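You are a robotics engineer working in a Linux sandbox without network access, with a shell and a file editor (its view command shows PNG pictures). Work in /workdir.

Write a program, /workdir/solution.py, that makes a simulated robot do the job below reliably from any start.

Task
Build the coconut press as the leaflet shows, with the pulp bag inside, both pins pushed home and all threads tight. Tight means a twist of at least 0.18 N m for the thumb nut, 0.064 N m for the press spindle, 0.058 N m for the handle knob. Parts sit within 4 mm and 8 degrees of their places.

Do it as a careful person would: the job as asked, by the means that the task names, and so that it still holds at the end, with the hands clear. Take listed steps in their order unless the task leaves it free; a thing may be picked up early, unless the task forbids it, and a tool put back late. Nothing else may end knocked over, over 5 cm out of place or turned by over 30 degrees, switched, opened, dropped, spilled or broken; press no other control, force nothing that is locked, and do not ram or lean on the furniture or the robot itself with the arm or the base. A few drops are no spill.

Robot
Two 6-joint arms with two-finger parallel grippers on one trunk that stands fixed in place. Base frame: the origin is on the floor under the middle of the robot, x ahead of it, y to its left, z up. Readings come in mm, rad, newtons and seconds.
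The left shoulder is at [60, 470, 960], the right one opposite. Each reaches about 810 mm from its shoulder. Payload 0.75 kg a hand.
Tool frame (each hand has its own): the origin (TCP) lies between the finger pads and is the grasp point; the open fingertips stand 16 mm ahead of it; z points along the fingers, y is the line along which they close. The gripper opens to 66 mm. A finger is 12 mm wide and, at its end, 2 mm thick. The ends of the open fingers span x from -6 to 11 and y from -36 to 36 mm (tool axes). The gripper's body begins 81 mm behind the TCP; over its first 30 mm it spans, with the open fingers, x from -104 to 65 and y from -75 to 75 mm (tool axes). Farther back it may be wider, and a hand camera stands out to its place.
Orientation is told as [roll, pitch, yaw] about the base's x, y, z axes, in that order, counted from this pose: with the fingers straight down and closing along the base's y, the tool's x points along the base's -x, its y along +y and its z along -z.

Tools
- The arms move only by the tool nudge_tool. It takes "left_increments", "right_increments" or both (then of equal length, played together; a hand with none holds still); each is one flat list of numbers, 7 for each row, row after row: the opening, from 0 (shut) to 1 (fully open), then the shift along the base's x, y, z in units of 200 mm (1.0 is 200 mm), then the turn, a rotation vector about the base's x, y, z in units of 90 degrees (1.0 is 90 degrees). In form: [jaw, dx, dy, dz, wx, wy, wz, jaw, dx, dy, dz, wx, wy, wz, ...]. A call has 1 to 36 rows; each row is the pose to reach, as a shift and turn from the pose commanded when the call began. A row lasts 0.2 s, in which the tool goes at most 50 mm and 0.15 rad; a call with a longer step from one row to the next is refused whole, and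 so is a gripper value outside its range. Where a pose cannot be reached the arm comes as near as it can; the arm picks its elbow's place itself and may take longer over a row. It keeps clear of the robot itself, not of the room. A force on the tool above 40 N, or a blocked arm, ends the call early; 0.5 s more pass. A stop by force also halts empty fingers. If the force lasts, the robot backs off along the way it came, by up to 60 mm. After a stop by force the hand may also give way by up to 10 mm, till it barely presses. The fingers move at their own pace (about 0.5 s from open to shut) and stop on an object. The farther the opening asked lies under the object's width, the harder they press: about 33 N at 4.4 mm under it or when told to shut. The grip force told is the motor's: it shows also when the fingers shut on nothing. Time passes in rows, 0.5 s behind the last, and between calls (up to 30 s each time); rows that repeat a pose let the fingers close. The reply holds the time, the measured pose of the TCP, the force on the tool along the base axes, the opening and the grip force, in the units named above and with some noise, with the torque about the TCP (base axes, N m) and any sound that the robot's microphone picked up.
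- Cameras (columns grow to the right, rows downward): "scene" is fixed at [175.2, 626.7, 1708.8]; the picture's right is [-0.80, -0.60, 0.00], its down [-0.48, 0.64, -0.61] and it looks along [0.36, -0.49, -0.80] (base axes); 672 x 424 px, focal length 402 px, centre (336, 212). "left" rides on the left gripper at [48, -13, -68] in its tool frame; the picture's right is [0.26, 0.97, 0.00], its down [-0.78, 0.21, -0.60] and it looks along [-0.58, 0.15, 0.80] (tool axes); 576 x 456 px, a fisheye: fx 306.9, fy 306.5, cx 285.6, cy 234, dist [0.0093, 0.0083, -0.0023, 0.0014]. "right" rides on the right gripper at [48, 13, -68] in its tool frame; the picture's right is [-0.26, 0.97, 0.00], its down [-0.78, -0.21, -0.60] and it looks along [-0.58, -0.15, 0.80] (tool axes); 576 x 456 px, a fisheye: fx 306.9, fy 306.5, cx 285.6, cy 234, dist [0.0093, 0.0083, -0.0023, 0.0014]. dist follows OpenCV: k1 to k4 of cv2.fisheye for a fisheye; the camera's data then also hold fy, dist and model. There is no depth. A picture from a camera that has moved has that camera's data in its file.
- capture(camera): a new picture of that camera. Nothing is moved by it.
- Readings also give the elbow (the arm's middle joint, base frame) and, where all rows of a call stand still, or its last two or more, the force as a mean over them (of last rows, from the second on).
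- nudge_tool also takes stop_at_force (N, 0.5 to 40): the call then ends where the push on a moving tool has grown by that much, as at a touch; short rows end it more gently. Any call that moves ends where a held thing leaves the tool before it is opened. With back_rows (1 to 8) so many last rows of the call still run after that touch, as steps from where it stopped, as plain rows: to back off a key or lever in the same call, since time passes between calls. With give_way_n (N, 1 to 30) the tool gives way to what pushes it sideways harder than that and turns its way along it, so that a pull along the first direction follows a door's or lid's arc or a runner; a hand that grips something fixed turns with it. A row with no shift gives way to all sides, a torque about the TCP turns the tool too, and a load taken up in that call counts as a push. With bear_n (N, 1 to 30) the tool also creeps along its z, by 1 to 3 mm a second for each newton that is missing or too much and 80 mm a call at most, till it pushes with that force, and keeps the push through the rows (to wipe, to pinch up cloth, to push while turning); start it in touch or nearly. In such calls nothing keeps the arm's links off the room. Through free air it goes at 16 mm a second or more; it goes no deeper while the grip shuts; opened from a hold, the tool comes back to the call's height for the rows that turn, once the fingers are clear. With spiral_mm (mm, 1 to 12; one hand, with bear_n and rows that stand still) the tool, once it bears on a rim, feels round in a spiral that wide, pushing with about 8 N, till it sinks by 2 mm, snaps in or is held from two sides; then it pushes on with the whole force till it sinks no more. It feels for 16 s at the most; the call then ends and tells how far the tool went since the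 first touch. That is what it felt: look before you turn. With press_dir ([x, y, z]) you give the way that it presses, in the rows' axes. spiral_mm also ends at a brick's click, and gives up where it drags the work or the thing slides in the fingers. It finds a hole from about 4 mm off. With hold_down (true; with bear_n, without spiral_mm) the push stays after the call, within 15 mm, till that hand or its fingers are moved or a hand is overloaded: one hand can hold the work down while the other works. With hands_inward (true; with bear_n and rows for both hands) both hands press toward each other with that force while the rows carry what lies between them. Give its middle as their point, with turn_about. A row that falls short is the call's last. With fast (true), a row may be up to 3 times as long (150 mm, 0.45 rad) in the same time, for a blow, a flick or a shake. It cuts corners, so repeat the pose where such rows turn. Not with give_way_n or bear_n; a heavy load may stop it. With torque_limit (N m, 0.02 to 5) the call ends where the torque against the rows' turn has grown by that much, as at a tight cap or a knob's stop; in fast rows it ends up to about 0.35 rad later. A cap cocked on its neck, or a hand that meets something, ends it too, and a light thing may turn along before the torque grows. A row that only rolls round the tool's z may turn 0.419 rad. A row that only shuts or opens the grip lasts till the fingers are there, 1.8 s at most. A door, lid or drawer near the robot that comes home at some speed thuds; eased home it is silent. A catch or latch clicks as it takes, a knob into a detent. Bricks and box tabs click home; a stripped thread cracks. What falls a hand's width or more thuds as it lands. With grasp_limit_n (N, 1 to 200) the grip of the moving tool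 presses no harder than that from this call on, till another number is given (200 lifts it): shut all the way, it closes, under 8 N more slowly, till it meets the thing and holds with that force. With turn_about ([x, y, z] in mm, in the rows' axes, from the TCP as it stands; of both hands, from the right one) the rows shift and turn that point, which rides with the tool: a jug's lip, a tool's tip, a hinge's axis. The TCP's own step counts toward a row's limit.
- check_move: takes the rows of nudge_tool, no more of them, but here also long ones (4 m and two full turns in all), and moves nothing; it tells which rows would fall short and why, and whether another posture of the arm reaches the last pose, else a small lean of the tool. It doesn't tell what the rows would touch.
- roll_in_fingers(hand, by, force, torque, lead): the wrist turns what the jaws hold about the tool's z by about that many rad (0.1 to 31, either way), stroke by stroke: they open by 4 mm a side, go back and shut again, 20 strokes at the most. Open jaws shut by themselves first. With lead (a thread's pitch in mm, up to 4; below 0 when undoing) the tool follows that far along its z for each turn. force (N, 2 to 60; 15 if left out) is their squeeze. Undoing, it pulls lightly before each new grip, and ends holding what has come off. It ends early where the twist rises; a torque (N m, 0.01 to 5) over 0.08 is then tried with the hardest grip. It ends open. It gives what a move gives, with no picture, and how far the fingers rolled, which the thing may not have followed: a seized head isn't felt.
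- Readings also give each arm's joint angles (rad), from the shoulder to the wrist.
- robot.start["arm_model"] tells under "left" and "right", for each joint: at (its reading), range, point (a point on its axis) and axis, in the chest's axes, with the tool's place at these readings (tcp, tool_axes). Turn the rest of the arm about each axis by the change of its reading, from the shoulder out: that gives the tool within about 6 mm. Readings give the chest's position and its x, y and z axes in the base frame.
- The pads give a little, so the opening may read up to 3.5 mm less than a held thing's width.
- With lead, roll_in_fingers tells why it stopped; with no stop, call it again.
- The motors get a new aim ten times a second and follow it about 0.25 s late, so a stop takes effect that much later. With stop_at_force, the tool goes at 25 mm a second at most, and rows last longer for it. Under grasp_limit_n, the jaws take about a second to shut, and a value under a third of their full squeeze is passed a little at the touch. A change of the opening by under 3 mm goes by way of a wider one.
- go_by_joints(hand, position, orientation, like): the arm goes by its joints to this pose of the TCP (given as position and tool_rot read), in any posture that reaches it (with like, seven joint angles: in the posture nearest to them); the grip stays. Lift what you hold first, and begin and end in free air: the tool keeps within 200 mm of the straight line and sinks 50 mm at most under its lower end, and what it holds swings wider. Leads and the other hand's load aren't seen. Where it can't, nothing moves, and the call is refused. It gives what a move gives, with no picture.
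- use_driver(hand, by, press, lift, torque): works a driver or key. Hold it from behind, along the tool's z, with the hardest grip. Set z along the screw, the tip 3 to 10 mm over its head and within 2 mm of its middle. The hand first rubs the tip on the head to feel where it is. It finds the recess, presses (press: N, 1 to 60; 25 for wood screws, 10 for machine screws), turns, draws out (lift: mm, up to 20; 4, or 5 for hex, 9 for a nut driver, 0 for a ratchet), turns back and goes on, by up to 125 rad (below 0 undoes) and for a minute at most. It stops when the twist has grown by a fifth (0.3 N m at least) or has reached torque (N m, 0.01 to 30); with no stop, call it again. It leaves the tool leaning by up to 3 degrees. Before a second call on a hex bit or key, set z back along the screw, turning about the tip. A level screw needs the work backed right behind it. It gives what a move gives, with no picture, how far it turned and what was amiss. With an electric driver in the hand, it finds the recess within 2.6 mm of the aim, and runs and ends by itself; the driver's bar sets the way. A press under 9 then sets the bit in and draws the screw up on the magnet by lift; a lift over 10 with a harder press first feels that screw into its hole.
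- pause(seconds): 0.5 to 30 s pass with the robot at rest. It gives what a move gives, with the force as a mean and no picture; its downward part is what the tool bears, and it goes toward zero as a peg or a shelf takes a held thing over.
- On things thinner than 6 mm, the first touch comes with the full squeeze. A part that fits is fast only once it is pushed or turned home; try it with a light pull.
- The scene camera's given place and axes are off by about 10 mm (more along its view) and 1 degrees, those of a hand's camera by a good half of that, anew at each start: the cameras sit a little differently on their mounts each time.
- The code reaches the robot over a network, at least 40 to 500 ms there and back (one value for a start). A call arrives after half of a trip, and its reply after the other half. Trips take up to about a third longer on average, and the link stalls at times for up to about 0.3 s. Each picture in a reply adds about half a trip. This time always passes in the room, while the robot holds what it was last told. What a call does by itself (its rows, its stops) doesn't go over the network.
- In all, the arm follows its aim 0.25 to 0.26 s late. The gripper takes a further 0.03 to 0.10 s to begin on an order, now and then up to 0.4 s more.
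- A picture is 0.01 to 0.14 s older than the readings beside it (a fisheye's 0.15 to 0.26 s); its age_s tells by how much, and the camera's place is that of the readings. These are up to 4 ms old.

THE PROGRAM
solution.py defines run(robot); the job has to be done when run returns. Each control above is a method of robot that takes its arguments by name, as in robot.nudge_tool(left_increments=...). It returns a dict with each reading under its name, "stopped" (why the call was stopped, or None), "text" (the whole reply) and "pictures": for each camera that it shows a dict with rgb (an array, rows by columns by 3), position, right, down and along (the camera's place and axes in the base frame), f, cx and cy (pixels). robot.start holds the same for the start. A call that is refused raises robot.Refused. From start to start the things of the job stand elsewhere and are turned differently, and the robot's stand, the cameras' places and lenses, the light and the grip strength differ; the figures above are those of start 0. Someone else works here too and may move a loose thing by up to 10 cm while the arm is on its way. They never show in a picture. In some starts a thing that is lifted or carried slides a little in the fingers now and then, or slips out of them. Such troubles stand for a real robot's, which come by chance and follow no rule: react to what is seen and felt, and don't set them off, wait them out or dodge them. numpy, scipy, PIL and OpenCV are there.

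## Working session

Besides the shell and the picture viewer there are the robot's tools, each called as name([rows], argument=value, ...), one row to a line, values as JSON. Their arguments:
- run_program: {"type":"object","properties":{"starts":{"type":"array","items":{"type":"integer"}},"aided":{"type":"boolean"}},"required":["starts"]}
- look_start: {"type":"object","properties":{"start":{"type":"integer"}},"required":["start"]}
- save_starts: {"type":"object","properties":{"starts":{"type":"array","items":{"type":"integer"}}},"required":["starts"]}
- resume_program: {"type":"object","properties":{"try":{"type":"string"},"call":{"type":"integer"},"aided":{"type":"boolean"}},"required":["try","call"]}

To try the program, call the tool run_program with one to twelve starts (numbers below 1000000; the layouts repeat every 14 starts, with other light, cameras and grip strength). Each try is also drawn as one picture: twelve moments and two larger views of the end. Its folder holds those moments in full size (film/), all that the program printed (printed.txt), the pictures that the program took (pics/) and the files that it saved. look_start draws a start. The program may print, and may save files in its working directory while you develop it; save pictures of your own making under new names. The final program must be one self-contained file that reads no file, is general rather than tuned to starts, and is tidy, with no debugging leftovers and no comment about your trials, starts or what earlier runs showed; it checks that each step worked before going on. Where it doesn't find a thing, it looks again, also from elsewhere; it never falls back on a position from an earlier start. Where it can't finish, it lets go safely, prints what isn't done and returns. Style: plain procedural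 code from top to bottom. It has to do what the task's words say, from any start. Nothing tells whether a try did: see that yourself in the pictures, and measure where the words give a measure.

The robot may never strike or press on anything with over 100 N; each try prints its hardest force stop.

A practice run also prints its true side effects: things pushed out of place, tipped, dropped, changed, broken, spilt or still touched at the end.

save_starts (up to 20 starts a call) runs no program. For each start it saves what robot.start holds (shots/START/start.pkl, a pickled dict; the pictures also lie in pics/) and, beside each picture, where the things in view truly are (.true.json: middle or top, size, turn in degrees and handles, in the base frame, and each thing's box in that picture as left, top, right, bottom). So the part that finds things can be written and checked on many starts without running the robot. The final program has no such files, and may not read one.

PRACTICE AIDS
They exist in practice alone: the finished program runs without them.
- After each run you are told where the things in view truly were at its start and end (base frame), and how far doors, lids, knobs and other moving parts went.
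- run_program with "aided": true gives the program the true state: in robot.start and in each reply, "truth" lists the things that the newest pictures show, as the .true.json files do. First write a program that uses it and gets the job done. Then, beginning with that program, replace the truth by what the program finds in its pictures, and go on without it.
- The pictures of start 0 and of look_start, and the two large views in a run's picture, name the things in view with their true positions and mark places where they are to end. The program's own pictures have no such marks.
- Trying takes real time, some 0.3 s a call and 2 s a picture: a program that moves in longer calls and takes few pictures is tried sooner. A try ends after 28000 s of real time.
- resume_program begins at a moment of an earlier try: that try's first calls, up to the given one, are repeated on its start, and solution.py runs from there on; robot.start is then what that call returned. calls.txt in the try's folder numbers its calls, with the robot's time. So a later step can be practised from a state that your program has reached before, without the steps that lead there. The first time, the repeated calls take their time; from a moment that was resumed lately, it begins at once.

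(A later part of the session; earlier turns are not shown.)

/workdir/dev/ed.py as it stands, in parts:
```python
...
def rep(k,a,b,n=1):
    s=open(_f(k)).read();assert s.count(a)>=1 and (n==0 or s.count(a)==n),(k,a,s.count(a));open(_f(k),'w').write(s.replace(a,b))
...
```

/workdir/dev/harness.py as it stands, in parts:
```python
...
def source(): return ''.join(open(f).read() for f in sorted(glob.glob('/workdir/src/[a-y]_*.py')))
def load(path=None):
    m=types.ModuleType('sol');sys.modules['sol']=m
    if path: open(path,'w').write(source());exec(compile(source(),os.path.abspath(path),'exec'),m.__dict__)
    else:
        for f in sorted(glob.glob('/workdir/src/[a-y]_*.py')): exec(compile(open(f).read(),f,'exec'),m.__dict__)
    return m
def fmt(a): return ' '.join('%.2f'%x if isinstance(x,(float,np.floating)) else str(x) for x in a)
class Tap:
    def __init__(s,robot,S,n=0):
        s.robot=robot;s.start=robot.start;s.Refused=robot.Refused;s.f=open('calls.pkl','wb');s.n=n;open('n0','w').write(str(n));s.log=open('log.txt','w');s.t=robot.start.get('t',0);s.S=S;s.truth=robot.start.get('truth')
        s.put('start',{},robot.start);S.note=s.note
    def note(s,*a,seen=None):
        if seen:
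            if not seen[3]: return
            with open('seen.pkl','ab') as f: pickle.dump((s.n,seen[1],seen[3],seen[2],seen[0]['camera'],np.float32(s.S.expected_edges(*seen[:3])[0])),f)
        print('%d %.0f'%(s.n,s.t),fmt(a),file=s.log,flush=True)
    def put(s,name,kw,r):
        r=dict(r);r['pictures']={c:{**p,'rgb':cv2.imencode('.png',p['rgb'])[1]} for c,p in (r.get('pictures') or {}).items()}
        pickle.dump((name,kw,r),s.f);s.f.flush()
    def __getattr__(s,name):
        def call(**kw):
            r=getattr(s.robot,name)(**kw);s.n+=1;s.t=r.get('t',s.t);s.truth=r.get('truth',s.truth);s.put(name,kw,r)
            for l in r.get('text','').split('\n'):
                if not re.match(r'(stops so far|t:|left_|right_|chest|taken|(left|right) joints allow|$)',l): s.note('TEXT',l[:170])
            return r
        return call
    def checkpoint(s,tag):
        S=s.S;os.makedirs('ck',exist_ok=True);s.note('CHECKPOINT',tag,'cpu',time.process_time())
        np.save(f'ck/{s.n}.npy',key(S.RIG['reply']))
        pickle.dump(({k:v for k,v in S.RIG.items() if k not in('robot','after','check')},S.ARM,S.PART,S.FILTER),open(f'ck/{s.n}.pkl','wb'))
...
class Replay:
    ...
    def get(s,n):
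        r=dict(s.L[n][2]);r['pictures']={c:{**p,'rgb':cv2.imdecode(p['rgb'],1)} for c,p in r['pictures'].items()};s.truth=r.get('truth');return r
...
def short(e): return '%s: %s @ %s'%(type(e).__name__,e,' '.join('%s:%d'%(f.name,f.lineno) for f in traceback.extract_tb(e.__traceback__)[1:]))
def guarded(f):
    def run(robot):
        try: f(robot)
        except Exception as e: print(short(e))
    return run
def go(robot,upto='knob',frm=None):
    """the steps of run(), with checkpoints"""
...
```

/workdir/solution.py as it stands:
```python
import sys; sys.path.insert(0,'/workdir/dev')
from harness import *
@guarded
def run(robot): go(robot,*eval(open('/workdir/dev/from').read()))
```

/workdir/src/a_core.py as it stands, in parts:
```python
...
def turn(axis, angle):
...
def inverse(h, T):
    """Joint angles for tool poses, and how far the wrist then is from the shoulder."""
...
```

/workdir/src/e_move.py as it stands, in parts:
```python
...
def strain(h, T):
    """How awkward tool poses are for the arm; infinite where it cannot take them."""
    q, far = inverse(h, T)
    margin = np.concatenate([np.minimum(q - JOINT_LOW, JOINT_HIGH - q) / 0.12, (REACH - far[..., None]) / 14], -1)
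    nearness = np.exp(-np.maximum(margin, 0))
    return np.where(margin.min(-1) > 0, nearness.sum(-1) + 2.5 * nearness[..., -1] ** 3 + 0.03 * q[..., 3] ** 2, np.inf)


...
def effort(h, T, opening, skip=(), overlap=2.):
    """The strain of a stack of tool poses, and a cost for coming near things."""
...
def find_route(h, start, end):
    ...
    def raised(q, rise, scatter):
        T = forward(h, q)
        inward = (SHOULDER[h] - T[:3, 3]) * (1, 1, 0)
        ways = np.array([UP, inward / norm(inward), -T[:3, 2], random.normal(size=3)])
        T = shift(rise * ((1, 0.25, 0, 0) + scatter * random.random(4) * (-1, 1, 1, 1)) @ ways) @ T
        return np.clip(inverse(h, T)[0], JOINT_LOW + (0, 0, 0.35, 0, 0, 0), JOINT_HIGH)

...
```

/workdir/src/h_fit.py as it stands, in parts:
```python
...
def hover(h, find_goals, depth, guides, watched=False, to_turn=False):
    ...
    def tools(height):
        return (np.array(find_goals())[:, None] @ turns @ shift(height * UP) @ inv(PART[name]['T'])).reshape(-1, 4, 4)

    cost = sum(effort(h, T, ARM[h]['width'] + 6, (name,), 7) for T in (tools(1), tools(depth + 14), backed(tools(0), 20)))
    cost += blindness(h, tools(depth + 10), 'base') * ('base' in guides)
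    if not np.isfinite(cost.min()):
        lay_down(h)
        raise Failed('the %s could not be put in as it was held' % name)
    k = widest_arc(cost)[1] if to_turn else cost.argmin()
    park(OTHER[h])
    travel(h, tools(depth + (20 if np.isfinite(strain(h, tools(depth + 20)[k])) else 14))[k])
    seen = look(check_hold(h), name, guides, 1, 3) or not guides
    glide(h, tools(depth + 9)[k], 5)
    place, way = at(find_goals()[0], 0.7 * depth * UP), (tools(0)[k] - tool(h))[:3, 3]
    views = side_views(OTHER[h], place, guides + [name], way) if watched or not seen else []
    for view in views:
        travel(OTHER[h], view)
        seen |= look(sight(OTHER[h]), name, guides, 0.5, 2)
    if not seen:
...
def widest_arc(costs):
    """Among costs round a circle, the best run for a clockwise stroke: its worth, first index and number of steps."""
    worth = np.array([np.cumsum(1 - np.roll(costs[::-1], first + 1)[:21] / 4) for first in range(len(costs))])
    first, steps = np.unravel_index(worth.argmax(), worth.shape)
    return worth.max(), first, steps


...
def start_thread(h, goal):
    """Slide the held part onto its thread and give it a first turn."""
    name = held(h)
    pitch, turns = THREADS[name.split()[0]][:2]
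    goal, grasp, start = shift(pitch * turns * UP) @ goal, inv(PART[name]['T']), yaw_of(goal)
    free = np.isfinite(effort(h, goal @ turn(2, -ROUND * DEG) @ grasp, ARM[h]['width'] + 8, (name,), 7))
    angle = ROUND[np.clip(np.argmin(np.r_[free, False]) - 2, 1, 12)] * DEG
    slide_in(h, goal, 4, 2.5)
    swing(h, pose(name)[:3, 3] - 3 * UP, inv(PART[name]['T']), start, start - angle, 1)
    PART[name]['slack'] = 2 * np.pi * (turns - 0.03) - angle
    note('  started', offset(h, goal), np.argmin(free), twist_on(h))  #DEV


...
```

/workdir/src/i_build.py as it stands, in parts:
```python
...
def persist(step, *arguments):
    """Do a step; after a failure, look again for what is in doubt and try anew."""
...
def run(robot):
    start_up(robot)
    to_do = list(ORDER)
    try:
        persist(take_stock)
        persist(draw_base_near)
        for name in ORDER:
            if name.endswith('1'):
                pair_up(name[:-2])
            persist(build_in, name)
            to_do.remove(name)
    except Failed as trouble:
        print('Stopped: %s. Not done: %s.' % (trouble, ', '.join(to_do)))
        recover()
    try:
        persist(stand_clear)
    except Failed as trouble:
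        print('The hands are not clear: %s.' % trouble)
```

```bash
cd /workdir; cat src/c_see.py src/d_find.py
```

```text
# ---------------------------------------------------------------- what is known, and how pictures improve it

LOOSE = np.array([2, 2, 2, 0.06, 0.06, 0.06])
FLAT = np.array([1, 1, 0.01, 2e-5, 2e-5, 0.006])


def put(name, T, spread, holder=None):
    """Note a part's pose (in the tool's frame if a hand holds it) and how unsure it is."""
    if name not in PART:
        count = len(FILTER['x'])
        FILTER.update(x=np.pad(FILTER['x'], (0, 6)), cov=np.pad(FILTER['cov'], (0, 6)))
        PART[name] = dict(slot=np.arange(count, count + 6), built=False, tries=0, slack=0.)
    part = PART[name]
    part.update(T=T, holder=holder, lost=False, doubt=False)
    FILTER['cov'][part['slot']] = FILTER['cov'][:, part['slot']] = 0
    loosen(name, spread)


def tie(name, T, spread):
    """Note that a part stands at this pose on the base, and shares the doubt about the base."""
    put(name, T, np.zeros(6))
    cov, slot, base = FILTER['cov'], PART[name]['slot'], PART['base']['slot']
    link = lever((T - pose('base'))[:3, 3])
    cov[slot] = link @ cov[base]
    cov[:, slot] = cov[:, base] @ link.T
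    loosen(name, spread)


def loosen(name, spread, pivot=None):
    part = PART[name]
    root = np.diag(spread) if pivot is None else lever(part['T'][:3, 3] - pivot) * spread
    FILTER['cov'][np.ix_(part['slot'], part['slot'])] += root @ root.T


def pose(name):
    part = PART[name]
    return tool(part['holder']) @ part['T'] if part['holder'] else part['T']


def shape_of(name):
    return SHAPES[name.split()[0]]


def camera_mount(h, error):
    along = np.array([-0.5765, -0.153 * SIDE[h], 0.8027])
    right = np.array([-0.256 * SIDE[h], 0.9666, 0])
    T = shift((47.7, 12.6 * SIDE[h], -68.1))
    T[:3, :3] = Rotation.from_matrix(np.c_[right, np.cross(along, right), along]).as_matrix()
    return twisted(T, error)


def pixels(pic, points):
    """Where points of the room lie in a fisheye picture."""
    X = (points - pic['camera'][:3, 3]) @ pic['camera'][:3, :3]
    r = np.hypot(X[..., 0], X[..., 1]) + 1e-9
    angle = np.arctan2(r, X[..., 2])
    scale = angle * np.polyval([*pic['dist'][::-1], 1], angle * angle) / r
    return X[..., :2] * scale[..., None] * (pic['f'], pic['fy']) + (pic['cx'], pic['cy'])


def place_camera(pic):
    h = pic['hand']
    pic['tool'] = forward(h, pic['read'] + joint_error(h))
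    pic['camera'] = pic['tool'] @ camera_mount(h, FILTER['x'][ARM[h]['slot'][:6]])


def attend(pic):
    """Turn to a picture: the joints' play is forgotten as far as the arm has moved since the last one."""
    arm = ARM[pic['hand']]
    slot = arm['slot'][12:]
    keep = 0.85 * np.exp(-norm(pic['read'] - arm['seen_from']) / 0.5)
    FILTER['x'][slot] *= keep
    FILTER['cov'][slot] *= keep
    FILTER['cov'][:, slot] *= keep
    FILTER['cov'][slot, slot] += (1 - keep ** 2) * JOINT_PLAY ** 2
    arm['seen_from'] = pic['read']
    place_camera(pic)
    clear = np.zeros(pic['rgb'].shape[:2], np.uint8)
    cv2.circle(clear, (int(pic['cx']), int(pic['cy'])), 315, 1, -1)
    clear[:4] = clear[-4:] = clear[:, :4] = clear[:, -4:] = 0
    sections = [(16, -2, 8, 0, 2), (-10, -11, 13.2, 2, 13.3), (-36, -21, 19, 5, 24), (-42, -24, 25, 6, 27),
                (-50, -26, 27, 7, 29), (-58, -22, 22, 7, 29), (-70, -18, 18, 7, 29)]
    for s in (-1, 1):
        for pair in zip(sections, sections[1:]):
            corners = [(x, s * (pic['width'] / 2 + y), z) for z, *size in pair for x in size[:2]
                       for y in np.linspace(*size[2:], 4)]
            hull = cv2.convexHull(pixels(pic, apply(pic['tool'], np.array(corners))).round().astype(np.int32))
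            cv2.fillConvexPoly(clear, hull, 0)
    pic['clear'] = cv2.erode(clear, np.ones((7, 7), np.uint8)) > 0


def balanced(rgb, gain):
    """The picture without its colour cast; what is overexposed stays white."""
    return np.minimum(cv2.transform(rgb, np.diag(gain)), np.uint8(255 * min(gain.min(), 1)))


def snap(h):
    """A new picture from a hand's camera."""
    pic = dict(RIG['robot'].capture(camera=h)['pictures'][h])
    T = shift(pic['position'])
    T[:3, :3] = Rotation.from_matrix(np.c_[pic['right'], pic['down'], pic['along']]).as_matrix()
    pic.update(hand=h, width=ARM[h]['width'], read=inverse(h, T @ inv(camera_mount(h, np.zeros(6))))[0],
               rgb=balanced(cv2.GaussianBlur(np.asarray(pic['rgb'], np.uint8), (0, 0), 0.6), ARM[h]['gain']))
    ARM[h]['read'], pic['other arm'] = pic['read'], balls_now(OTHER[h])
    attend(pic)
    return pic


def shade(points, eye, solids, skin):
    """Which points the solids, less a skin, hide from the eye."""
    ray = eye - points
    ray = np.where(np.abs(ray) < 1e-9, 1e-9, ray)
    hidden = np.zeros(len(points), bool)

    def slab(axis, low, high):
        return np.sort([(low - points[:, axis]) / ray[:, axis], (high - points[:, axis]) / ray[:, axis]], axis=0)

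    def cylinder(centre, radius):
        start = points[:, :2] - centre
        a, b = (ray[:, :2] ** 2).sum(1), (start * ray[:, :2]).sum(1)
        root = np.sqrt(np.maximum(b * b - a * ((start ** 2).sum(1) - radius ** 2), 0))
        return np.array([-b - root, root - b]) / a

    for is_round, x, y, a, b, z0, z1 in solids:
        spans = [cylinder((x, y), b - skin)] if is_round else [slab(0, x - a + skin, x + a - skin),
                                                               slab(1, y - b + skin, y + b - skin)]
        spans = np.array(spans + [slab(2, z0 + skin, z1 - skin)])
        enter, leave = spans[:, 0].max(0, initial=0), spans[:, 1].min(0, initial=1)
        hit = leave > enter
        if is_round and a:
            bore = cylinder((x, y), a + skin)
            hit &= (enter < bore[0]) | (leave > bore[1])
        hidden |= hit
    return hidden


def in_sight(pic, name, T, local):
    """For points of a part: their places in the room and in the picture, and whether they can be seen."""
    eye, points = pic['camera'][:3, 3], apply(T, local)
    uv = pixels(pic, points)
    if name == 'fingers':
        return points, uv, np.all((uv > 8) & (uv < np.array(pic['clear'].shape[::-1]) - 8), axis=1)
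    centres, radii = pic['other arm'][0][0] - eye, pic['other arm'][1]
    far = norm(points - eye, axis=1, keepdims=True)
    along = (points - eye) @ centres.T / far
    behind_arm = (along > 0) & (along < far) & ((centres ** 2).sum(1) - along ** 2 < (radii + 1) ** 2)
    seen = sample(pic['clear'], uv) & ~behind_arm.any(1)
    others = [(other, pose(other)) for other, part in PART.items() if other != name and not part['lost']]
    for other, U in [(name, T)] + others:
        if not seen.any():
            break
        sight, off = T[:3, 3] - eye, U[:3, 3] - eye
        apart = norm(off - sight * np.clip(off @ sight / (sight @ sight), 0, 1))
        if apart < shape_of(other)['radius'] + shape_of(name)['radius']:
            start = points[seen] if other == name else points[seen] + (eye - points[seen]) * 0.015
            skin = -1.2 if other != name and PART[other]['holder'] == pic['hand'] else 0.25
            seen[seen] = ~shade(apply(inv(U), start), at(inv(U), eye), shape_of(other)['solids'], skin)
    return points, uv, seen


def sample(image, uv):
    return image[np.clip(uv[..., 1] + 0.5, 0, image.shape[0] - 1).astype(np.int32),
                 np.clip(uv[..., 0] + 0.5, 0, image.shape[1] - 1).astype(np.int32)]


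def expected_edges(pic, name, T):
    """Visible edge samples: pixel, normal, pixel shift per twist of the part, and distance from the camera."""
    edges = finger_edges(pic['width']) if name == 'fingers' else shape_of(name)['edges']
    along, radius = edges[:, 3:6], edges[:, 6:]
    toward = at(inv(T), pic['camera'][:3, 3]) - edges[:, :3]
    toward -= along * (toward * along).sum(1, keepdims=True)
    far = norm(toward, axis=1, keepdims=True) + 1e-9
    sine = np.minimum(np.abs(radius) / far, 1)
    local = edges[:, :3] + (np.abs(radius) * sine * toward + radius * np.sqrt(1 - sine ** 2) * np.cross(along, toward)) / far
    points, uv, seen = in_sight(pic, name, T, local)
    points, uv = points[seen], uv[seen]
    slope = np.stack([pixels(pic, points + 0.01 * axis) - uv for axis in np.eye(3)], -1) / 0.01
    tangent = np.einsum('nij,nj->ni', slope, along[seen] @ T[:3, :3].T)
    normal = tangent[:, ::-1] * (-1, 1) / (norm(tangent, axis=1, keepdims=True) + 1e-12)
    slope = np.concatenate([slope, np.cross((points - T[:3, 3])[:, None], slope)], -1)
    return uv, normal, slope, norm(points - pic['camera'][:3, 3], axis=1)


def grain(pic):
    """Edge direction at every pixel, as cosine and sine of twice its angle, scaled by how clear the edge is."""
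    if 'grain' not in pic:
        image = cv2.GaussianBlur(np.log(pic['rgb'].astype(np.float32) + 25), (0, 0), 0.6)
        image = cv2.transform(image, 2 * np.eye(3) - 0.4)
        gx, gy = cv2.Sobel(image, -1, 1, 0, scale=1 / 8), cv2.Sobel(image, -1, 0, 1, scale=1 / 8)
        xx, xy, yy = [cv2.transform(a * b, np.ones((1, 3))) for a, b in ((gx, gx), (gx, gy), (gy, gy))]
        size = np.sqrt(xx + yy)
        field = cv2.merge([xx - yy, 2 * xy]) / (size * (size + 0.05) + 1e-9)[..., None]
        pic['grain'] = (127 * cv2.GaussianBlur(field, (0, 0), 1.2)).astype(np.int8)
    return pic['grain']


def best_twist(pics, views, cov):
    """The twist, among all that are likely, that lays the edge samples best on the pictures' edges."""
    stride = sum(len(view[0]) for view in views) // 200 + 1
    views = [[column[::stride] for column in view] for view in views]
    root = np.linalg.cholesky(cov + 1e-12 * np.eye(6))
    across = np.vstack([np.einsum('na,nak->nk', normal, slope) for _, normal, slope, _ in views]) @ root
    _, size, axes = np.linalg.svd(across / np.sqrt(len(across)), full_matrices=False)
    step = 1.5
    while np.prod(2 * (2.8 * size // step) + 1) > 40000:
        step *= 1.1
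    ticks = [np.arange(-n, n + 1) * step / (s + 1e-9) for s, n in zip(size, 2.8 * size // step)]
    grid = np.stack(np.meshgrid(*ticks), -1).reshape(-1, 6)
    grid = grid[(grid ** 2).sum(1) < 13]
    twists = (grid @ axes @ root.T).astype(np.float32)
    score = 0
    for pic, (uv, normal, slope, _) in zip(pics, views):
        moved = (twists @ slope.reshape(-1, 6).T.astype(np.float32)).reshape(len(twists), -1, 2) + np.float32(uv)
        wanted = np.c_[normal[:, 0] ** 2 - normal[:, 1] ** 2, 2 * normal.prod(1)].astype(np.float32)
        score = score + sample(grain(pic), moved).reshape(len(twists), -1) @ wanted.ravel()
    return twists[np.argmax(score * (1 - 0.01 * (grid ** 2).sum(1)))].astype(float)


def edge_offsets(pic, uv, normal, window):
    """How far along each normal the nearest clear edge lies, and how clear it is (0 to 1)."""
    steps = np.arange(-int(2.5 * window) - 1, int(2.5 * window) + 1.1, 0.5)
    colour = 0
    for aside in (-1.5, 0, 1.5):
        grid = np.float32((uv + aside * normal[:, ::-1] * (-1, 1))[:, None] + steps[:, None] * normal[:, None])
        colour = colour + cv2.remap(pic['rgb'], grid, None, cv2.INTER_CUBIC, borderMode=cv2.BORDER_REPLICATE) / 3
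    change = norm(colour[:, 2:] - colour[:, :-2], axis=2) / (colour.mean((1, 2))[:, None] + 25)
    before, here, after = change[:, :-2], change[:, 1:-1], change[:, 2:]
    peak = (here >= before) & (here > after) & (here > 0.02)
    offset = steps[2:-2] + 0.25 * peak * (before - after) / np.minimum(before - 2 * here + after, -1e-9)
    clarity = peak * here / (here + 0.06)
    best = np.arange(len(uv)), np.argmax(clarity * np.exp(-0.3 * (offset / window) ** 2), axis=1)
    return offset[best], clarity[best]


def fit(pics, name, T, cov):
    """Fit a part's edges to pictures. Gives its pose, the information on it, and the share of edges that matched."""
    def look_at(U):
        pairs = [(pic, expected_edges(pic, name, U)) for pic in pics]
        return [pair for pair in pairs if len(pair[1][0]) >= 10]

    pairs = look_at(T)
    if not pairs:
        return T, None, 0.
    twist, prior = best_twist(*zip(*pairs), cov), inv(cov + 1e-12 * np.eye(6))
    fewest = 0.8 * sum(len(view[0]) for _, view in pairs)
    for window in (3, 1.8, 1.2, 1):
        pairs = look_at(twisted(T, twist))
        if not pairs:
            return T, None, 0.
        columns = [(np.einsum('na,nak->nk', normal, slope), *edge_offsets(pic, uv, normal, window), far)
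                   for pic, (uv, normal, slope, far) in pairs]
        rows, offset, clarity, far = [np.concatenate(column) for column in zip(*columns)]
        noise = np.hypot(0.6 * window, 50 / far)
        step = np.zeros(6)
        for _ in range(4):
            weight = 0.15 * clarity / (noise ** 2 + (offset - rows @ step) ** 2)
            information = rows.T @ (rows * weight[:, None])
            step = np.linalg.solve(information + prior, rows.T @ (weight * offset) - prior @ twist)
        twist = twist + step
    match = np.minimum(2 * clarity, 1) @ (np.abs(offset - rows @ step) < 1.4 * noise) / max(len(rows), fewest)
    return twisted(T, twist), information, match


def measure(pic, name, hint=None):
    """Fit a part to a picture as far as the filter's doubt allows. Gives the match, and what the filter can learn."""
    h, cov = pic['hand'], FILTER['cov']
    holder = h if name == 'fingers' else PART[name]['holder']
    q = {h: pic['read'] + joint_error(h), OTHER[h]: joints(OTHER[h])}
    carrier = forward(holder, q[holder]) if holder else np.eye(4)
    T = carrier if name == 'fingers' else carrier @ PART[name]['T']
    J = np.zeros((6, len(cov)))
    J[:, ARM[h]['slot'][:6]] = -lever(T[:3, 3] - pic['camera'][:3, 3]) @ np.kron(np.eye(2), pic['tool'][:3, :3])
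    J[:, ARM[h]['slot'][6:]] = -np.tile(jacobian(h, q[h], T[:3, 3]), 2)
    if holder:
        J[:, ARM[holder]['slot'][6:]] += np.tile(jacobian(holder, q[holder], T[:3, 3]), 2)
    if name != 'fingers':
        J[:, PART[name]['slot']] = np.kron(np.eye(2), carrier[:3, :3])
    expected = J @ cov @ J.T + np.diag(np.repeat([0.1, 0.0005], 3) ** 2)
    found, information, match = fit([pic], name, T if hint is None else pic['camera'] @ hint, expected)
    twist = twist_between(T, found)
    surprise = twist @ np.linalg.solve(expected, twist)
    note('  saw', name, match, 'chi %.0f' % surprise, twist[:3], twist[3:] / DEG, seen=(pic, name, found, match))  #DEV
    if not match or surprise > 50:
        return 0., None, None
    gain = cov @ J.T @ inv(expected)
    return match, gain @ twist, cov - gain @ (expected - inv(inv(expected) + information)) @ gain.T


def learn(pic, change, cov):
    FILTER['cov'] = (cov + cov.T) / 2
    FILTER['x'][:36] += change[:36]
    for part in PART.values():
        part['T'] = twisted(part['T'], change[part['slot']])
    place_camera(pic)


def observe(pic, name, least=0.45, hint=None):
    """Correct the part's pose and the arms' errors by the newest picture. Tells whether the part was seen."""
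    match, *lesson = measure(pic, name, hint)
    if match > least:
        learn(pic, *lesson)
    return match > least


def slacken(name, mm, eye=None):
    """Allow for the part having moved by about so much; the base takes along what is built on it."""
    part, angle = PART[name], min(mm / shape_of(name)['radius'], mm / 40)
    if part['holder']:
        rock = 0.025 if name in ('cup', 'sieve') else 0.007
        loosen(name, mm * np.array([1, 0.1 if eye == part['holder'] else 1, 1, rock, 0.03, rock]), PAD)
    elif name == 'base':
        root = np.zeros((len(FILTER['cov']), 6))
        for other in [part] + [other for other in PART.values() if other['built']]:
            root[other['slot']] = lever((other['T'] - part['T'])[:3, 3]) * mm * FLAT
        FILTER['cov'] += root @ root.T
    else:
        loosen(name, (mm, mm, mm / 2, angle, angle, angle))


def spot(pic, name, *steps):
    """Look for a part that may have moved by about so many mm; a larger step must match clearly better."""
    before, best = FILTER['cov'], (0.5 if name == 'base' else 0.45,)
    for mm in steps:
        if best[0] < 0.72:
            FILTER['cov'] = before.copy()
            slacken(name, mm, pic['hand'])
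            found = measure(pic, name)
            if found[0] > best[0] + 0.1 * (mm > steps[0]):
                best = found
    FILTER['cov'] = before
    if best[1:]:
        learn(pic, *best[1:])
    return bool(best[1:])


def steadied(pic):
    """The new picture, with its camera's place corrected by the big things in it."""
    for name in ('fingers', 'rack', 'board'):
        observe(pic, name, 0.55)
    pic['base'] = not PART['base']['doubt'] and spot(pic, 'base', 0.15, 1.2, 4)
    if PART['bar']['built'] and not PART['base']['doubt']:
        pic['base'] |= observe(pic, 'bar', 0.55)
    return pic


def sight(h):
    return steadied(snap(h))

# ---------------------------------------------------------------- finding things

CELL = 2.
MAP = np.stack(np.meshgrid(np.arange(200, 900, CELL), np.arange(-680, 640, CELL), indexing='ij'), -1)


def likeness(rgb, colour):
    """How well pixels fit a colour, from 0 to 1."""
    light = np.log(rgb.astype(np.float32) + 8)
    red, blue, bright = light[..., 0] - light[..., 1], light[..., 2] - light[..., 1], rgb.max(-1) / 255
    limits = {'wood': lambda: (red - 0.02, 0.4 - red, -0.16 - blue, bright - 0.3),
              'green': lambda: (-0.25 - red, -0.03 - blue),
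              'red': lambda: (red - 0.4, red + blue - 0.15),
              'brass': lambda: (red + 0.1, 0.6 - red, np.maximum(-0.1 - blue - 2.4 * red, -0.68 - blue), -0.2 - blue),
              'steel': lambda: (red + 0.07, 0.14 - red, blue + 0.2, bright - 0.25),
              'white': lambda: (red + 0.07, 0.1 - red, blue + 0.15, bright - 0.65),
              'black': lambda: (red + 0.06, 0.2 - red, blue + 0.11, 0.38 - bright)}[colour]()
    return np.clip(0.5 + np.min(limits, axis=0) / 0.08, 0, 1)


def ground(xy, name=None):
    """Height of the table, or of the board or plate that lies there, leaving out the named thing."""
    height = np.full(xy.shape[:-1], TABLE)
    for plate in {'rack', 'board', 'base'} & set(PART) - {name}:
        local = (xy - pose(plate)[:2, 3]) @ pose(plate)[:2, :2]
        height[np.all(np.abs(local) < shape_of(plate)['solids'][0, 3:5], axis=-1)] = TABLE + 10
    return height


def plan_view(pics, height, layer):
    """The mean, over the pictures, of a layer of each, laid out on the map at the given heights."""
    points = np.dstack([MAP, np.broadcast_to(height, MAP.shape[:2])])
    total, count = np.zeros(MAP.shape[:2] + (3,), np.float32), np.zeros(MAP.shape[:2], np.float32)
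    for pic in pics:
        eye = pic['camera'][:3, 3]
        span = 1.1 * (eye[2] - np.mean(height))
        near = tuple(slice(*np.searchsorted(ticks, (c - span, c + span))) for ticks, c in zip((MAP[:, 0, 0], MAP[0, :, 1]), eye))
        if min(points[near].shape[:2]) > 2:
            uv = np.float32(pixels(pic, points[near]))
            weight = sample(pic['clear'], uv) * np.maximum(1 - (norm(MAP[near] - eye[:2], axis=-1) / span) ** 2, 0)
            total[near] += weight[..., None] * layer(cv2.remap(pic['rgb'], uv, None, cv2.INTER_LINEAR))
            count[near] += weight
    return total / (count[..., None] + 0.15)


def edges_and_colour(rgb, colour):
    image = cv2.transform(np.log(rgb.astype(np.float32) + 25), 2 * np.eye(3) - 0.4)
    gx, gy = cv2.Sobel(image, -1, 0, 1, scale=1 / 8), cv2.Sobel(image, -1, 1, 0, scale=1 / 8)
    xx, xy, yy = [cv2.transform(a * b, np.ones((1, 3))) for a, b in ((gx, gx), (gx, gy), (gy, gy))]
    size = xx + yy + 0.008
    return cv2.merge([(xx - yy) / size, 2 * xy / size, np.float32(likeness(rgb, colour))])


def surround(name, T, margin):
    """Points that lie round the part's outline as seen from above."""
    edges = shape_of(name)['edges']
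    ways = ring(1, 0, n=36)[:, :3]
    points = apply(T, edges[:, :3])
    corners = points[(points @ ways.T).argmax(0)] + margin * ways
    length = np.r_[0, np.cumsum(norm((np.roll(corners, -1, 0) - corners)[:, :2], axis=1))]
    return np.transpose([np.interp(np.arange(32) * length[-1] / 32, length, np.r_[c, c[0]]) for c in corners.T])


def guesses(pics, name, rest, count, allowed=True):
    """The poses at which the plan view looks most like the part as it rests."""
    form = shape_of(name)
    floor = cv2.blur(ground(MAP, name), (9, 9))
    level = form['level'] if np.allclose(rest, np.eye(4)) else 1.3 * rest[2, 3]
    view = plan_view(pics, floor + level, lambda rgb: edges_and_colour(rgb, form['colour']))
    view = cv2.split(cv2.GaussianBlur(view, (0, 0), 0.8))
    half = int(form['radius'] / CELL) + 4
    x, y, wide, high = cv2.boundingRect(np.uint8(allowed & (cv2.blur(view[2], (3, 3)) > 0.25)))
    near = np.s_[max(y - half, 0):y + high + half, max(x - half, 0):x + wide + half]
    view, floor, allowed = [layer[near] for layer in view], floor[near], np.broadcast_to(allowed, floor.shape)[near]
    best, best_yaw = np.zeros(floor.shape), np.zeros(floor.shape)
    for yaw in np.arange(0, max(180 * form['turns'], 1) if rest[2, 2] > 0.99 else 360, 3 if half > 50 else 8) * DEG:
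        T = turn(2, yaw) @ rest
        along = form['edges'][:, 3:6] @ T[:3, :3].T
        points = apply(T, form['edges'][:, :3]) + form['edges'][:, 6:] * np.cross(along, UP)
        use = (np.abs(points[:, 2] - level) < 7) & (np.abs(along[:, 2]) < 0.9)
        along, paint, outside = along[use], apply(T, form['paint']), surround(name, T, 7)
        scores = []
        for layer, where, values in zip(view + view[2:], (points[use], points[use], paint, outside),
                                        (along[:, 1] ** 2 - along[:, 0] ** 2, -2 * along[:, 0] * along[:, 1], 1, 1)):
            kernel = np.zeros((2 * half + 1,) * 2, np.float32)
            np.add.at(kernel, tuple(np.round(where[:, :2] / CELL + half).astype(int).T), values / len(where))
            scores.append(cv2.filter2D(layer, -1, kernel, borderType=cv2.BORDER_CONSTANT))
        score = allowed * (scores[0] + scores[1] + 0.08) * (np.maximum(scores[2] - 0.8 * scores[3], 0) + 0.08)
        best_yaw[score > best] = yaw
        best = np.maximum(best, score)
    out = []
    for _ in range(count):
        i, j = np.unravel_index(best.argmax(), best.shape)
        out.append(shift((*MAP[near][i, j], floor[i, j])) @ turn(2, best_yaw[i, j]) @ rest)
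        cv2.circle(best, (int(j), int(i)), max(half // 2, 5), 0, -1)
    return out


def colour_fit(pics, name, T):
    """How well the pictures show the part's colour on it, and not round it."""
    form, means = shape_of(name), []
    for local in (form['paint'], apply(inv(T), surround(name, T, 4))):
        values = [likeness(sample(pic['rgb'], uv[seen]), form['colour'])
                  for pic in pics for _, uv, seen in [in_sight(pic, name, T, local)]]
        means.append(np.concatenate(values).sum() / (sum(map(len, values)) + 1))
    return means[0] - 0.5 * means[1]


def ranked(results):
    return sorted(results, key=lambda result: -result[0])


def judge(pics, name, T):
    """Fit a guess to the best of the pictures. Gives a score from 0 to 1 and the pose."""
    def worth(pic):
        uv, _, _, far = expected_edges(pic, name, T)
        return np.sum(1 / far)

    pics = sorted(pics, key=worth)[-4:]
    lean = min(5 / shape_of(name)['radius'] + 0.02, 0.2)
    axes = np.kron(np.eye(2), T[:3, :3])
    cov = axes @ np.diag([2.5, 2.5, 3, 0.14 if name in ('bar', 'handle') else lean, lean, 0.05]) ** 2 @ axes.T
    results = []
    for scale in (1, 0.6):
        T, _, match = fit(pics, name, T, cov * scale)
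        points = apply(T, shape_of(name)['edges'][:, :3])
        sunk = np.max(ground(points[:, :2], name) - points[:, 2])
        afloat = (-sunk - 25) * (norm((T - pose('base'))[:2, 3]) > 125)
        results.append((match * (0.4 + 0.6 * colour_fit(pics, name, T)) - 0.02 * max(sunk - 11, afloat, 0), T))
    return ranked(results)[0]


def is_taken(name, points):
    """Which points lie in or right over another part that lies about."""
    taken = np.zeros(points.shape[:-1], bool)
    for other, part in PART.items():
        if other not in (name, 'rack', 'board') and not part['lost'] and not part['holder'] and not (name == 'base' and part['built']):
            solids = shape_of(other)['solids'][2 * (other == 'base' and name in PART):].copy()
            solids[solids[:, 0] == 1, 3] = 0
            taken |= distance(apply(inv(part['T']), points), solids + (0, 0, 0, 0, 0, -10, 10)) < 1
    return taken


def search(pics, name, rests, near=None):
    """Scores and poses for a part, among the ways it may rest, the best first."""
    floor = np.dstack([MAP, ground(MAP) + 6])
    allowed = ~is_taken(name, floor) & (MAP[..., 0] > pose('rack')[0, 3] - 210)
    if 'leaflet' in PART:
        local = apply(inv(pose('leaflet')), floor)
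        allowed &= (local[..., 0] < -8) | (np.abs(local[..., 1]) > 215 + local[..., 0])
    if near is not None:
        allowed &= norm(MAP - near[:2], axis=-1) < 130
    poses = [T for rest in rests for T in guesses(pics, name, rest, 6 if near is None else 4, allowed)]
    if name.startswith('column'):
        poses += [pose('rack') @ shift((RACK[0], RACK[1] + y, 10)) @ turn(2, yaw) for y in (0, -70) for yaw in (0, np.pi / 2)]
    results = [judge(pics, name, T) for T in poses]
    middle = shape_of(name)['paint'].mean(0)
    if name.split()[0] in ('cup', 'sieve', 'washer'):
        tipped = [ranked(results)[0][1] @ shift(middle) @ spin(0.3 * way) @ shift(-middle) for way in ring(1, 0, n=5)[:, :3]]
        score, T = ranked([judge(pics, name, T) for T in tipped])[0]
        results.append((score + (-0.09 if name.startswith('washer') else 0.01), T))
    results = [(score * ~is_taken(name, at(T, middle)[None])[0], T) for score, T in results]
    note('search', name, [(round(float(s), 2), *np.int32(T[:3, 3]).tolist()) for s, T in results])  #DEV
    return ranked(results)
```

```bash
cd /workdir/dev; cat D; cat dry.py; cat pv.py; cat R; cat L; cat ed.py; ls
```

```text
bash par.sh dry.py 2>&1 | cut -c1-400 | sed -E 's/ [a-z]+[12]?:p[0-5]\b//g'
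"""planner only: perfect arm, parts where the survey found them"""
from off import *
def dry(l,verbose=False):
    S=load();sv(S,l);P,F,_=pickle.load(open(f'st{l}.pkl','rb'));S.PART.update(P);S.FILTER.update(F);S.FILTER['x']*=0;log=[];S.note=lambda *a,**k:(log.append(a),verbose and print(fmt(a)))
    S.RIG.update(random=np.random.default_rng(0),swapped=bool(S.pose('base')[0,0]>0),first_yaw=S.yaw_of(S.pose('base')))
    for n,p in P.items():
        p['lost']=p.get('score',1)<.3 or (n.startswith('washer') and p['score']<.36);p['built']=False;p['tries']=0;p['slack']=0;p['doubt']=False
        if n.startswith('column'): p['T']=S.shift((*p['T'][:2,3],750))@S.turn(2,np.pi/2)
    for h in S.HANDS: S.ARM[h].update(read=S.inverse(h,S.tool_pose((260,-430*S.SIDE[h],1050),0,0))[0],width=66,jaw=66,load=0,exact=True)
    def send(h,path,*a,**k):
        assert np.isfinite(path).all();far=S.inverse(h,S.forward(h,path))[1].max();far>590 and log.append(('far',far,[f.name for f in traceback.extract_stack()][-3][:4]));((path<S.JOINT_LOW-.03)|(path>S.JOINT_HIGH+.03)).any() and log.append(('far',999,''));S.ARM[h]['read']=path[-1];return True
    def jaw(h,o,f=0): S.ARM[h].update(jaw=o,width=o or sys._getframe(1).f_locals.get('width',25))
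    def slide(h,goal,*a,**k): S.glide(h,goal@S.inv(S.PART[S.held(h)]['T']))
    S.send,S.set_jaw,S.snap,S.observe,S.trim,S.slide_in=send,jaw,lambda h:dict(hand=h,tool=S.tool(h)),lambda *a,**k:True,lambda *a,**k:0,slide
    S.spot=S.is_held=lambda *a:True
    def locate(n,*a):
        f=sys._getframe(1).f_locals
        if 'socket' in f:
            T=S.shift(-.8*f['moved'])@S.pose(n);S.PART[n]['doubt']=False;k=np.r_[f['socket'],0];a=S.at(T,k)+f['way'];b=S.at(T,k*(-1,1,1))+.15*f['way'];d=(a-b)*np.sign(k[0]);S.PART[n]['T']=S.shift(a)@S.turn(2,np.arctan2(d[1],d[0]))@S.shift(-k);log.append(('pull',))
        if 'local' in f:
            T=f['result'].copy();T[2,3]=min(T[2,3],S.ground(S.apply(T,.7*S.shape_of(n)['edges'][:,:3])[:,:2]).max()+1+9*(T[2,3]>755));S.PART[n]['T']=T
        return True
    S.locate=locate;S.start_thread=lambda h,g:slide(h,g);S.fit=lambda *a:(0,0,np.random.rand())
    S.twist_on=lambda h:.3*(S.misfit(sys._getframe(1).f_locals['name'])[1]<.5)
    return S,log
if __name__=='__main__':
  for l in eval(sys.argv[1]):
    S,log=dry(l,len(sys.argv)>2);out=[];t0=time.time()
    for n in ['drag']*hasattr(S,'draw_base_near')+S.ORDER:
        log.clear();S.PART.get(n,{})['lost']=False
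        try:
            if n=='drag': S.draw_base_near();out.append('%s%d>%d x%d%s'%(np.int32(S.pose('base')[:2,3]),S.RIG['first_yaw']/S.DEG,S.yaw_of(S.pose('base'))/S.DEG,log.count(('pull',)),[a[1] for a in log if a[0]=='clear']));continue
            if n[-1]=='1': S.PART[n[:-1]+'2']['lost']=False;S.pair_up(n[:-2])
            S.build_in(n);out.append(''.join('D' for a in log if a[0]=='DRAW')+''.join('(%s)'%a[1] for a in log if a[0]=='clear')+n[:4].strip()+n[-1:]*n[-1].isdigit()+':'+''.join('%s%.0f'%(a[3][0],a[2]) for a in log if a[0]=='PLAN')+''.join('/%s%.0f,%.0f'%(a[1][0],*a[2:]) for a in log if a[0]=='STROKE')+''.join('^%d%s'%a[1:] for a in sorted(a for a in log if a[0]=='far')[-1:]))
        except Exception as e:
            out.append('!%s<%s>'%(n,short(e).split(' @')[-1].split()[-1] if 'Failed' in short(e) else short(e)))
            if n!='drag': S.put(n,S.seats(n)[0],S.LOOSE)
            for h in S.HANDS: S.ARM[h]['read']=S.inverse(h,S.tool_pose((260,-430*S.SIDE[h],1050),0,0))[0]
    print(l,*out,round(time.time()-t0))
from harness import *
def state(run,n):
    S=load();restore(S,rundir(run.replace('_','_start'))+f'/ck/{n}.pkl',None);S.note=lambda *a,**k:0;return S
def plan(S,extra=()):
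    im=np.full((620,900,3),255,np.uint8);uv=lambda p:np.int32(np.c_[260-p[:,1],860-p[:,0]])
    for n,T,c in [(n,S.pose(n),(0,0,0)) for n,p in S.PART.items() if not p['lost']]+[(n,T,(0,0,255)) for n,T in extra]:
        for r,x,y,a,b,z0,z1 in S.shape_of(n)['solids']:
            t=np.linspace(0,2*np.pi,20);P=np.c_[x+b*np.cos(t),y+b*np.sin(t),0*t+z1] if r else np.array([(x+i*a,y+j*b,z1) for i,j in((1,1),(1,-1),(-1,-1),(-1,1))])
            cv2.polylines(im,[uv(S.apply(T,P))],True,c)
        cv2.putText(im,n[:4],tuple(uv(T[None,:3,3])[0].tolist()),0,.4,(200,0,0))
    for h in S.HANDS:
        for r in (597,700,790): cv2.circle(im,tuple(uv(S.SHOULDER[h][None])[0].tolist()),r,(150,220,150))
    cv2.line(im,(0,int(860-S.table_front())),(900,int(860-S.table_front())),(0,150,255))
    return im
def ck(run,tag): return int([l for l in open(rundir(run.replace('_','_start'))+'/log.txt') if f'CHECKPOINT {tag} cpu' in l][0].split()[0])
if __name__=='__main__':
    I=[plan(state(r,ck(r,sys.argv[1]))) for r in sys.argv[2:]]
    cv2.imwrite('/workdir/pics/a.png',np.vstack([np.hstack(I[i:i+2]) for i in range(0,len(I),2)]))
#!/bin/bash
# R run : short report
for d in /workdir/runs/$1*/; do echo "== $(basename $d)"; grep -E "PLACED|FAILED|LOCATE|STOCK|STOPPED|wiggled|clear|TIGHT|DRAW|SWIVEL|LAY" $d/log.txt | python3 -c "
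import sys,re
o=[]
for l in sys.stdin:
    w=l.split()
    if w[2]=='PLACED':
        a,b,c=map(float,w[-3:]);o.append(''.join(w[3:-3])+'@'+w[0]+('(%.1f,%.1f,%.0f)'%(a,b,c) if a>1.5 or abs(b)>1.5 or c>2.5 else ''))
    elif w[2]=='wiggled': o.append('~')
    elif w[2]=='STOPPED': o.append('!'+w[0]+('r' if 'reach' in l else 's' if 'left the' in l else ''))
    else: o.append('<'+re.sub(r' +',' ',' '.join(w[:1]+w[2:]))[:90]+'>')
print(' '.join(o).replace('~ ','~')[${3:-0}:${2:-900}])"; done
#!/bin/bash
# L run from to [pattern]
awk -v a=$2 -v b=${3:-99999} '$1>=a && $1<=b' /workdir/runs/${1/_/_start}/log.txt | grep -v "saw fingers\|saw rack\|saw board" | grep -E "${4:-.}" | sed 's/\[ */[/g; s/  */ /g; s/ \]/]/g' | cut -d' ' -f1,3- | cut -c1-200
import glob,re
def _f(k): return glob.glob(f'/workdir/src/{k}_*.py')[0]
def rep(k,a,b,n=1):
    s=open(_f(k)).read();assert s.count(a)>=1 and (n==0 or s.count(a)==n),(k,a,s.count(a));open(_f(k),'w').write(s.replace(a,b))
def fn(k,name,new):
    """replace a whole top-level function"""
    s=open(_f(k)).read();a=s.index('\ndef '+name+'(')+1;m=re.search(r'\n\n\n(?=\S)',s[a:]);b=a+m.end() if m else len(s)
    open(_f(k),'w').write(s[:a]+(new.strip('\n')+('\n\n\n' if m else '\n\n') if new else '')+s[b:])

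def sh(name,new):
    s=open(_f('b')).read();a=s.index("    '%s': shape("%name);b=a+1+re.search(r"\n(    '\w+': shape|\})",s[a:]).start()
    open(_f('b'),'w').write(s[:a]+"    '%s': shape(%s),\n"%(name,new)+s[b:])
D
D.json
D13.json
D3.json
D5.json
L
R
S
__pycache__
ba.py
boxcal.py
c.py
cal.pkl
cal13.npy
cal3.npy
cal5.npy
cam.py
carve.py
cd.pkl
cen.py
ck
cm.pkl
cm.py
cm2.py
col.py
cp10.pkl
cp2.pkl
cp5.pkl
cp6.pkl
dims.py
dr.py
dry.py
e.py
ed.py
edge.py
eg.py
eg2.py
ev.py
f.py
fing.py
fit13.pkl
fit3.pkl
fit5.pkl
fr1.py
fr2.py
fr3.py
fr4.py
fr5.py
fr6.py
from
g1.py
g10.pkl
g2.pkl
g2.py
g3.py
g4.py
g5.pkl
g5.py
g6.pkl
harness.py
k1.py
kin.py
kn.py
meas.pkl
models0.py
off.py
ortho.py
par.sh
pv.py
q.py
rc.py
rec.py
rel.py
rk.py
rob0.py
sfm.py
sfm2.py
sheet.py
src027
src030
st0.pkl
st1.pkl
st10.pkl
st11.pkl
st12.pkl
st13.pkl
st2.pkl
st3.pkl
st4.pkl
st5.pkl
st6.pkl
st7.pkl
st8.pkl
st9.pkl
sv0.pkl
sv1.pkl
sv10.pkl
sv11.pkl
sv12.pkl
sv13.pkl
sv2.pkl
sv3.pkl
sv4.pkl
sv5.pkl
sv6.pkl
sv7.pkl
sv8.pkl
sv9.pkl
t1.py
t2.py
t3.py
t4.py
t5.py
t6.py
t7.py
t8.py
tr.py
tr_0_left.pkl
tr_0_right.pkl
tr_13_left.pkl
tr_13_right.pkl
tr_1_left.pkl
tr_1_right.pkl
tr_3_left.pkl
tr_3_right.pkl
tr_5_left.pkl
tr_5_right.pkl
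tr_8_left.pkl
tr_8_right.pkl
tx.py
v.py
why.py
wrap.py
wrap_resume.py
wrapper.py
wt.py
```

```bash
cd /workdir/dev; python - <<'E'
from ed import *
rep('h',"(20 if np.isfinite(strain(h, tools(depth + 20)[k])) else 14)","(20 if strain(h, tools(depth + 20)[k]) < 2 else 14)")
rep('h',"""    free = np.isfinite(effort(h, goal @ turn(2, -ROUND * DEG) @ grasp, ARM[h]['width'] + 8, (name,), 7))
""","""    tools = goal @ turn(2, -ROUND * DEG) @ grasp
    free = np.isfinite(effort(h, tools, ARM[h]['width'] + 8, (name,), 7)) & (inverse(h, tools)[1] < REACH - 5)
""")
rep('i',"""        persist(draw_base_near)
        for name in ORDER:
""","""        RIG['check']('drag')  #DEV
        persist(draw_base_near)
        RIG['drawn'] = 1  #DEV
        for name in ORDER:
            RIG['check'](name)  #DEV
""")
rep('i',"""            to_do.remove(name)
""","""            PART[name]['tight'] = True  #DEV
            to_do.remove(name)
""")
s=open('harness.py').read()
s=s.replace("""            for l in r.get('text','').split('\\n'):
""","""            s.stops+=bool(r.get('stopped'))
            if s.t>4600 or s.stops>70: raise Capped('t %.0f stops %d'%(s.t,s.stops))
            for l in r.get('text','').split('\\n'):
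""").replace("class Tap:","class Capped(BaseException): pass\nclass Tap:\n    stops=0").replace("except Exception as e: print(short(e))","except (Exception,Capped) as e: print(short(e))")
open('harness.py','w').write(s)
open('mk.py','w').write('''import sys,re
from harness import source
src=source()
if sys.argv[1]=='dev':
    h=open('/workdir/dev/harness.py').read()
    h=re.sub(r"def source\\(\\):.*",lambda m:"def source(): return "+repr(src),h,1)
    out=h[:h.index('def go(')]+"""
@guarded
def run(robot):
    S=load('sol.py');tap=Tap(robot,S);S.RIG['check']=tap.checkpoint;S.run(tap);tap.checkpoint('end')
"""
else:
    out=''.join(l for l in src.splitlines(True) if '#DEV' not in l)
    out=re.sub(r'\\n+(?=# -----)','\\n\\n\\n',out);out=re.sub(r'\\n{4,}','\\n\\n\\n',out).rstrip()+'\\n'
open(sys.argv[2] if sys.argv[2:] else '/workdir/solution.py','w').write(out);compile(out,'s','exec');print(len(out.splitlines()),'lines')
''')
E
echo "'knob'," > from; python mk.py final /tmp/final.py; python -m pyflakes /tmp/final.py 2>&1 | head; python mk.py dev; time bash D
```

```text
2227 lines
python3.13: No module named pyflakes
93 lines
0 [490  16]6>7 x2['bag', 'washer 2', 'knob'] colu1:h6 cup:p7 DDDbar:p7 wash1:p7 nut1:c9p6/l40,75/l0,300^593hove/l35,120/l40,120^592hove 18
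1 [417   2]-90>-88 x3['cup', 'bag', 'nut 1', 'knob'] colu1:h5^596hove^590hove^594hove DDbar:p8/l0,300/r0,300^594hove/l35,105^596hove/l35,105^595hove 24
2 [409   8]-87>-89 x3['bag'] colu2:h5^593hove^596hove wash2:p7/r0,300^591hove nut2:p6/l0,300^594hove/l30,105^596hove/l35,105^593hove 11
3 [406  14]-89>-90 x3['nut 2'] colu2:h5 pin2:h6^596hove^590hove Dbar:p4/r0,300/l0,300^596hove/l40,135^596hove/l30,105^594hove 13
4 [439 -17]94>93 x3[] (spindle)pin1:p2 pin2:h11^596reac^596hove^596hove/r0,300/l0,300^596hove/r20,135^596hove/r30,135^593hove 15
5 [367   2]-91>-90 x3['cup', 'nut 1']^596hove/l0,300^596hove/r0,300/l30,135^595hove Dhand:p4/l35,135^593reac 16
6 [388 -35]-3>-5 x2['washer 1', 'spindle']/r35,90^593hove/l0,300/r25,135^596hove/r30,135^596hove 15
7 [415   2]-90>-88 x3['sieve'] colu1:h6^590reac^596hove^596hove wash1:p7/l0,300^593hove/r0,300^596hove/l30,105^596hove/l35,105^594hove 14
8 [440  -7]-178>-178 x2['sieve', 'nut 1'] pin1:h6 DDDbar:p5/r40,90/r0,300 spin:p6/r25,135^595reac hand:p7/r35,135^596hove 22
9 [432  15]3>0 x2['nut 1', 'knob'] colu1:h6 Dbar:p5^596hove/l35,90/l0,300^596hove/l25,150^595reac/l25,135^596hove 12
10 [410  10]-91>-89 x3['sieve', 'bag', 'nut 1'] colu1:h6^593hove DDbar:p6/l0,300^596hove/r0,300^593hove/l35,120^596reac hand:p6^596hove/l35,105^595hove 18
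11 [480   7]-12>0 x3[] colu1:h8 cup:p7^596hove pan:c4p2 DDbar:c9p6^595hove wash1:p6/l45,75^594hove/l0,300^591hove/l35,120^592reac/l40,120 20
12 [372 -35]-89>-90 x3['disc']/r0,300/l0,300^594hove spin:p10/r20,165^594reac/r20,135^596hove 14
13 [390 -56]0>0 x3['sieve', 'nut 2']^596reac cup:c4p2 Dbar:p4/r40,120^596hove/r0,300/r25,165^593hove/r20,135^595hove 20/workdir/dev/mk.py:6: DeprecationWarning: 'count' is passed as positional argument
  h=re.sub(r"def source\(\):.*",lambda m:"def source(): return "+repr(src),h,1)

real	2m0.600s
user	3m48.990s
sys	0m1.189s
```

```bash
cd /workdir/dev; python - <<'E'
from ed import *
rep('h',"""    k = widest_arc(cost)[1] if to_turn else cost.argmin()
""","""    cost += np.exp((inverse(h, tools(depth + 9))[1] - REACH + 14) / 4)
    k = widest_arc(cost)[1] if to_turn else cost.argmin()
""")
E
sed -i 's/h,1)/h,count=1)/' mk.py; python mk.py dev; (python dry.py "[3]" & python dry.py "[12]"; wait) | cut -c1-500
```

```text
93 lines
3 [406  14]-89>-90 x3['nut 2'] colu1:p2 colu2:h5 pin1:p2 pin2:h6 cup:p2 siev:p2 pan:p2 dish:p2 barr:p1^596hove bag:p2^590hove disc:p2 Dbar:p4 wash1:p3 wash2:p5 nut1:p2/r0,300 nut2:p4/l0,300^596hove spin:p2/l40,135^596hove hand:p3 knob:p3/l30,105^594hove 12
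12 [372 -35]-89>-90 x3['disc'] colu1:p2 colu2:p4 pin1:p2 pin2:p4 cup:p2 siev:p2 pan:p3 dish:p2 barr:p2 bag:p1 disc:p2 bar:p2 wash1:p3 wash2:p3 nut1:p3/r0,300 nut2:p4/l0,300 spin:p10/r20,165^594reac hand:p3 knob:p2/r20,135^596hove 13
```

```bash
cd /workdir/dev; sed -i "s/\[f.name for f in traceback.extract_stack()\]\[-3\]\[:4\]/[f.line[:22] for f in traceback.extract_stack()][-3]/" dry.py; (python dry.py "[3]" & python dry.py "[12]"; wait) | cut -c1-600
```

```text
3 [406  14]-89>-90 x3['nut 2'] colu1:p2 colu2:h5 pin1:p2 pin2:h6 cup:p2 siev:p2 pan:p2 dish:p2 barr:p1^596travel(h, tools(depth  bag:p2^590travel(h, tools(depth  disc:p2 Dbar:p4 wash1:p3 wash2:p5 nut1:p2/r0,300 nut2:p4/l0,300^596travel(h, tools(depth  spin:p2/l40,135^596travel(h, tools(depth  hand:p4^590travel(h, tools(depth  knob:p3/l30,105^594travel(h, tools(depth  12
12 [372 -35]-89>-90 x3['disc'] colu1:p2 colu2:p4 pin1:p2 pin2:p4 cup:p2 siev:p2 pan:p3 dish:p2 barr:p2 bag:p1 disc:p2 bar:p2 wash1:p3 wash2:p3 nut1:p3/r0,300 nut2:p4/l0,300 spin:p10/r20,165^594travel(h, backed(expec hand:p3 knob:p2/r20,135^596travel(h, tools(depth  13
```

```bash
cd /workdir/dev; python - <<'E'
from ed import *
rep('e',"JOINT_LOW + (0, 0, 0.35, 0, 0, 0)","JOINT_LOW + (0, 0, 0.42, 0, 0, 0)")
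E
sed -i 's/far>590/far>593/' dry.py; (python dry.py "[8]" & python dry.py "[11]"; wait) | cut -c1-600; python mk.py dev
```

```text
11 [480   7]-12>0 x3[] colu1:h8 colu2:p3 pin1:p4 pin2:p2 cup:p7 siev:p5 pan:c4p2 dish:p3 barr:p2 bag:p3 disc:p2 DDbar:c9p6 wash1:p6 wash2:p4 nut1:p5/l45,75 nut2:p2/l0,300 spin:p4/l35,120 hand:p3 knob:p4/l40,120 19
8 [440  -7]-178>-178 x2['sieve', 'nut 1'] colu1:p3 colu2:p2 pin1:h6 pin2:p2 cup:p2 siev:p2 pan:p3 dish:p3 barr:p2 bag:p1 disc:p2 DDDbar:p5 wash1:p4 wash2:p3 nut1:p3/r40,90 nut2:p2/r0,300 spin:p6/r25,135^595travel(h, backed(expec hand:p7 knob:p3/r35,135^595travel(h, backed(expec 20
93 lines
```

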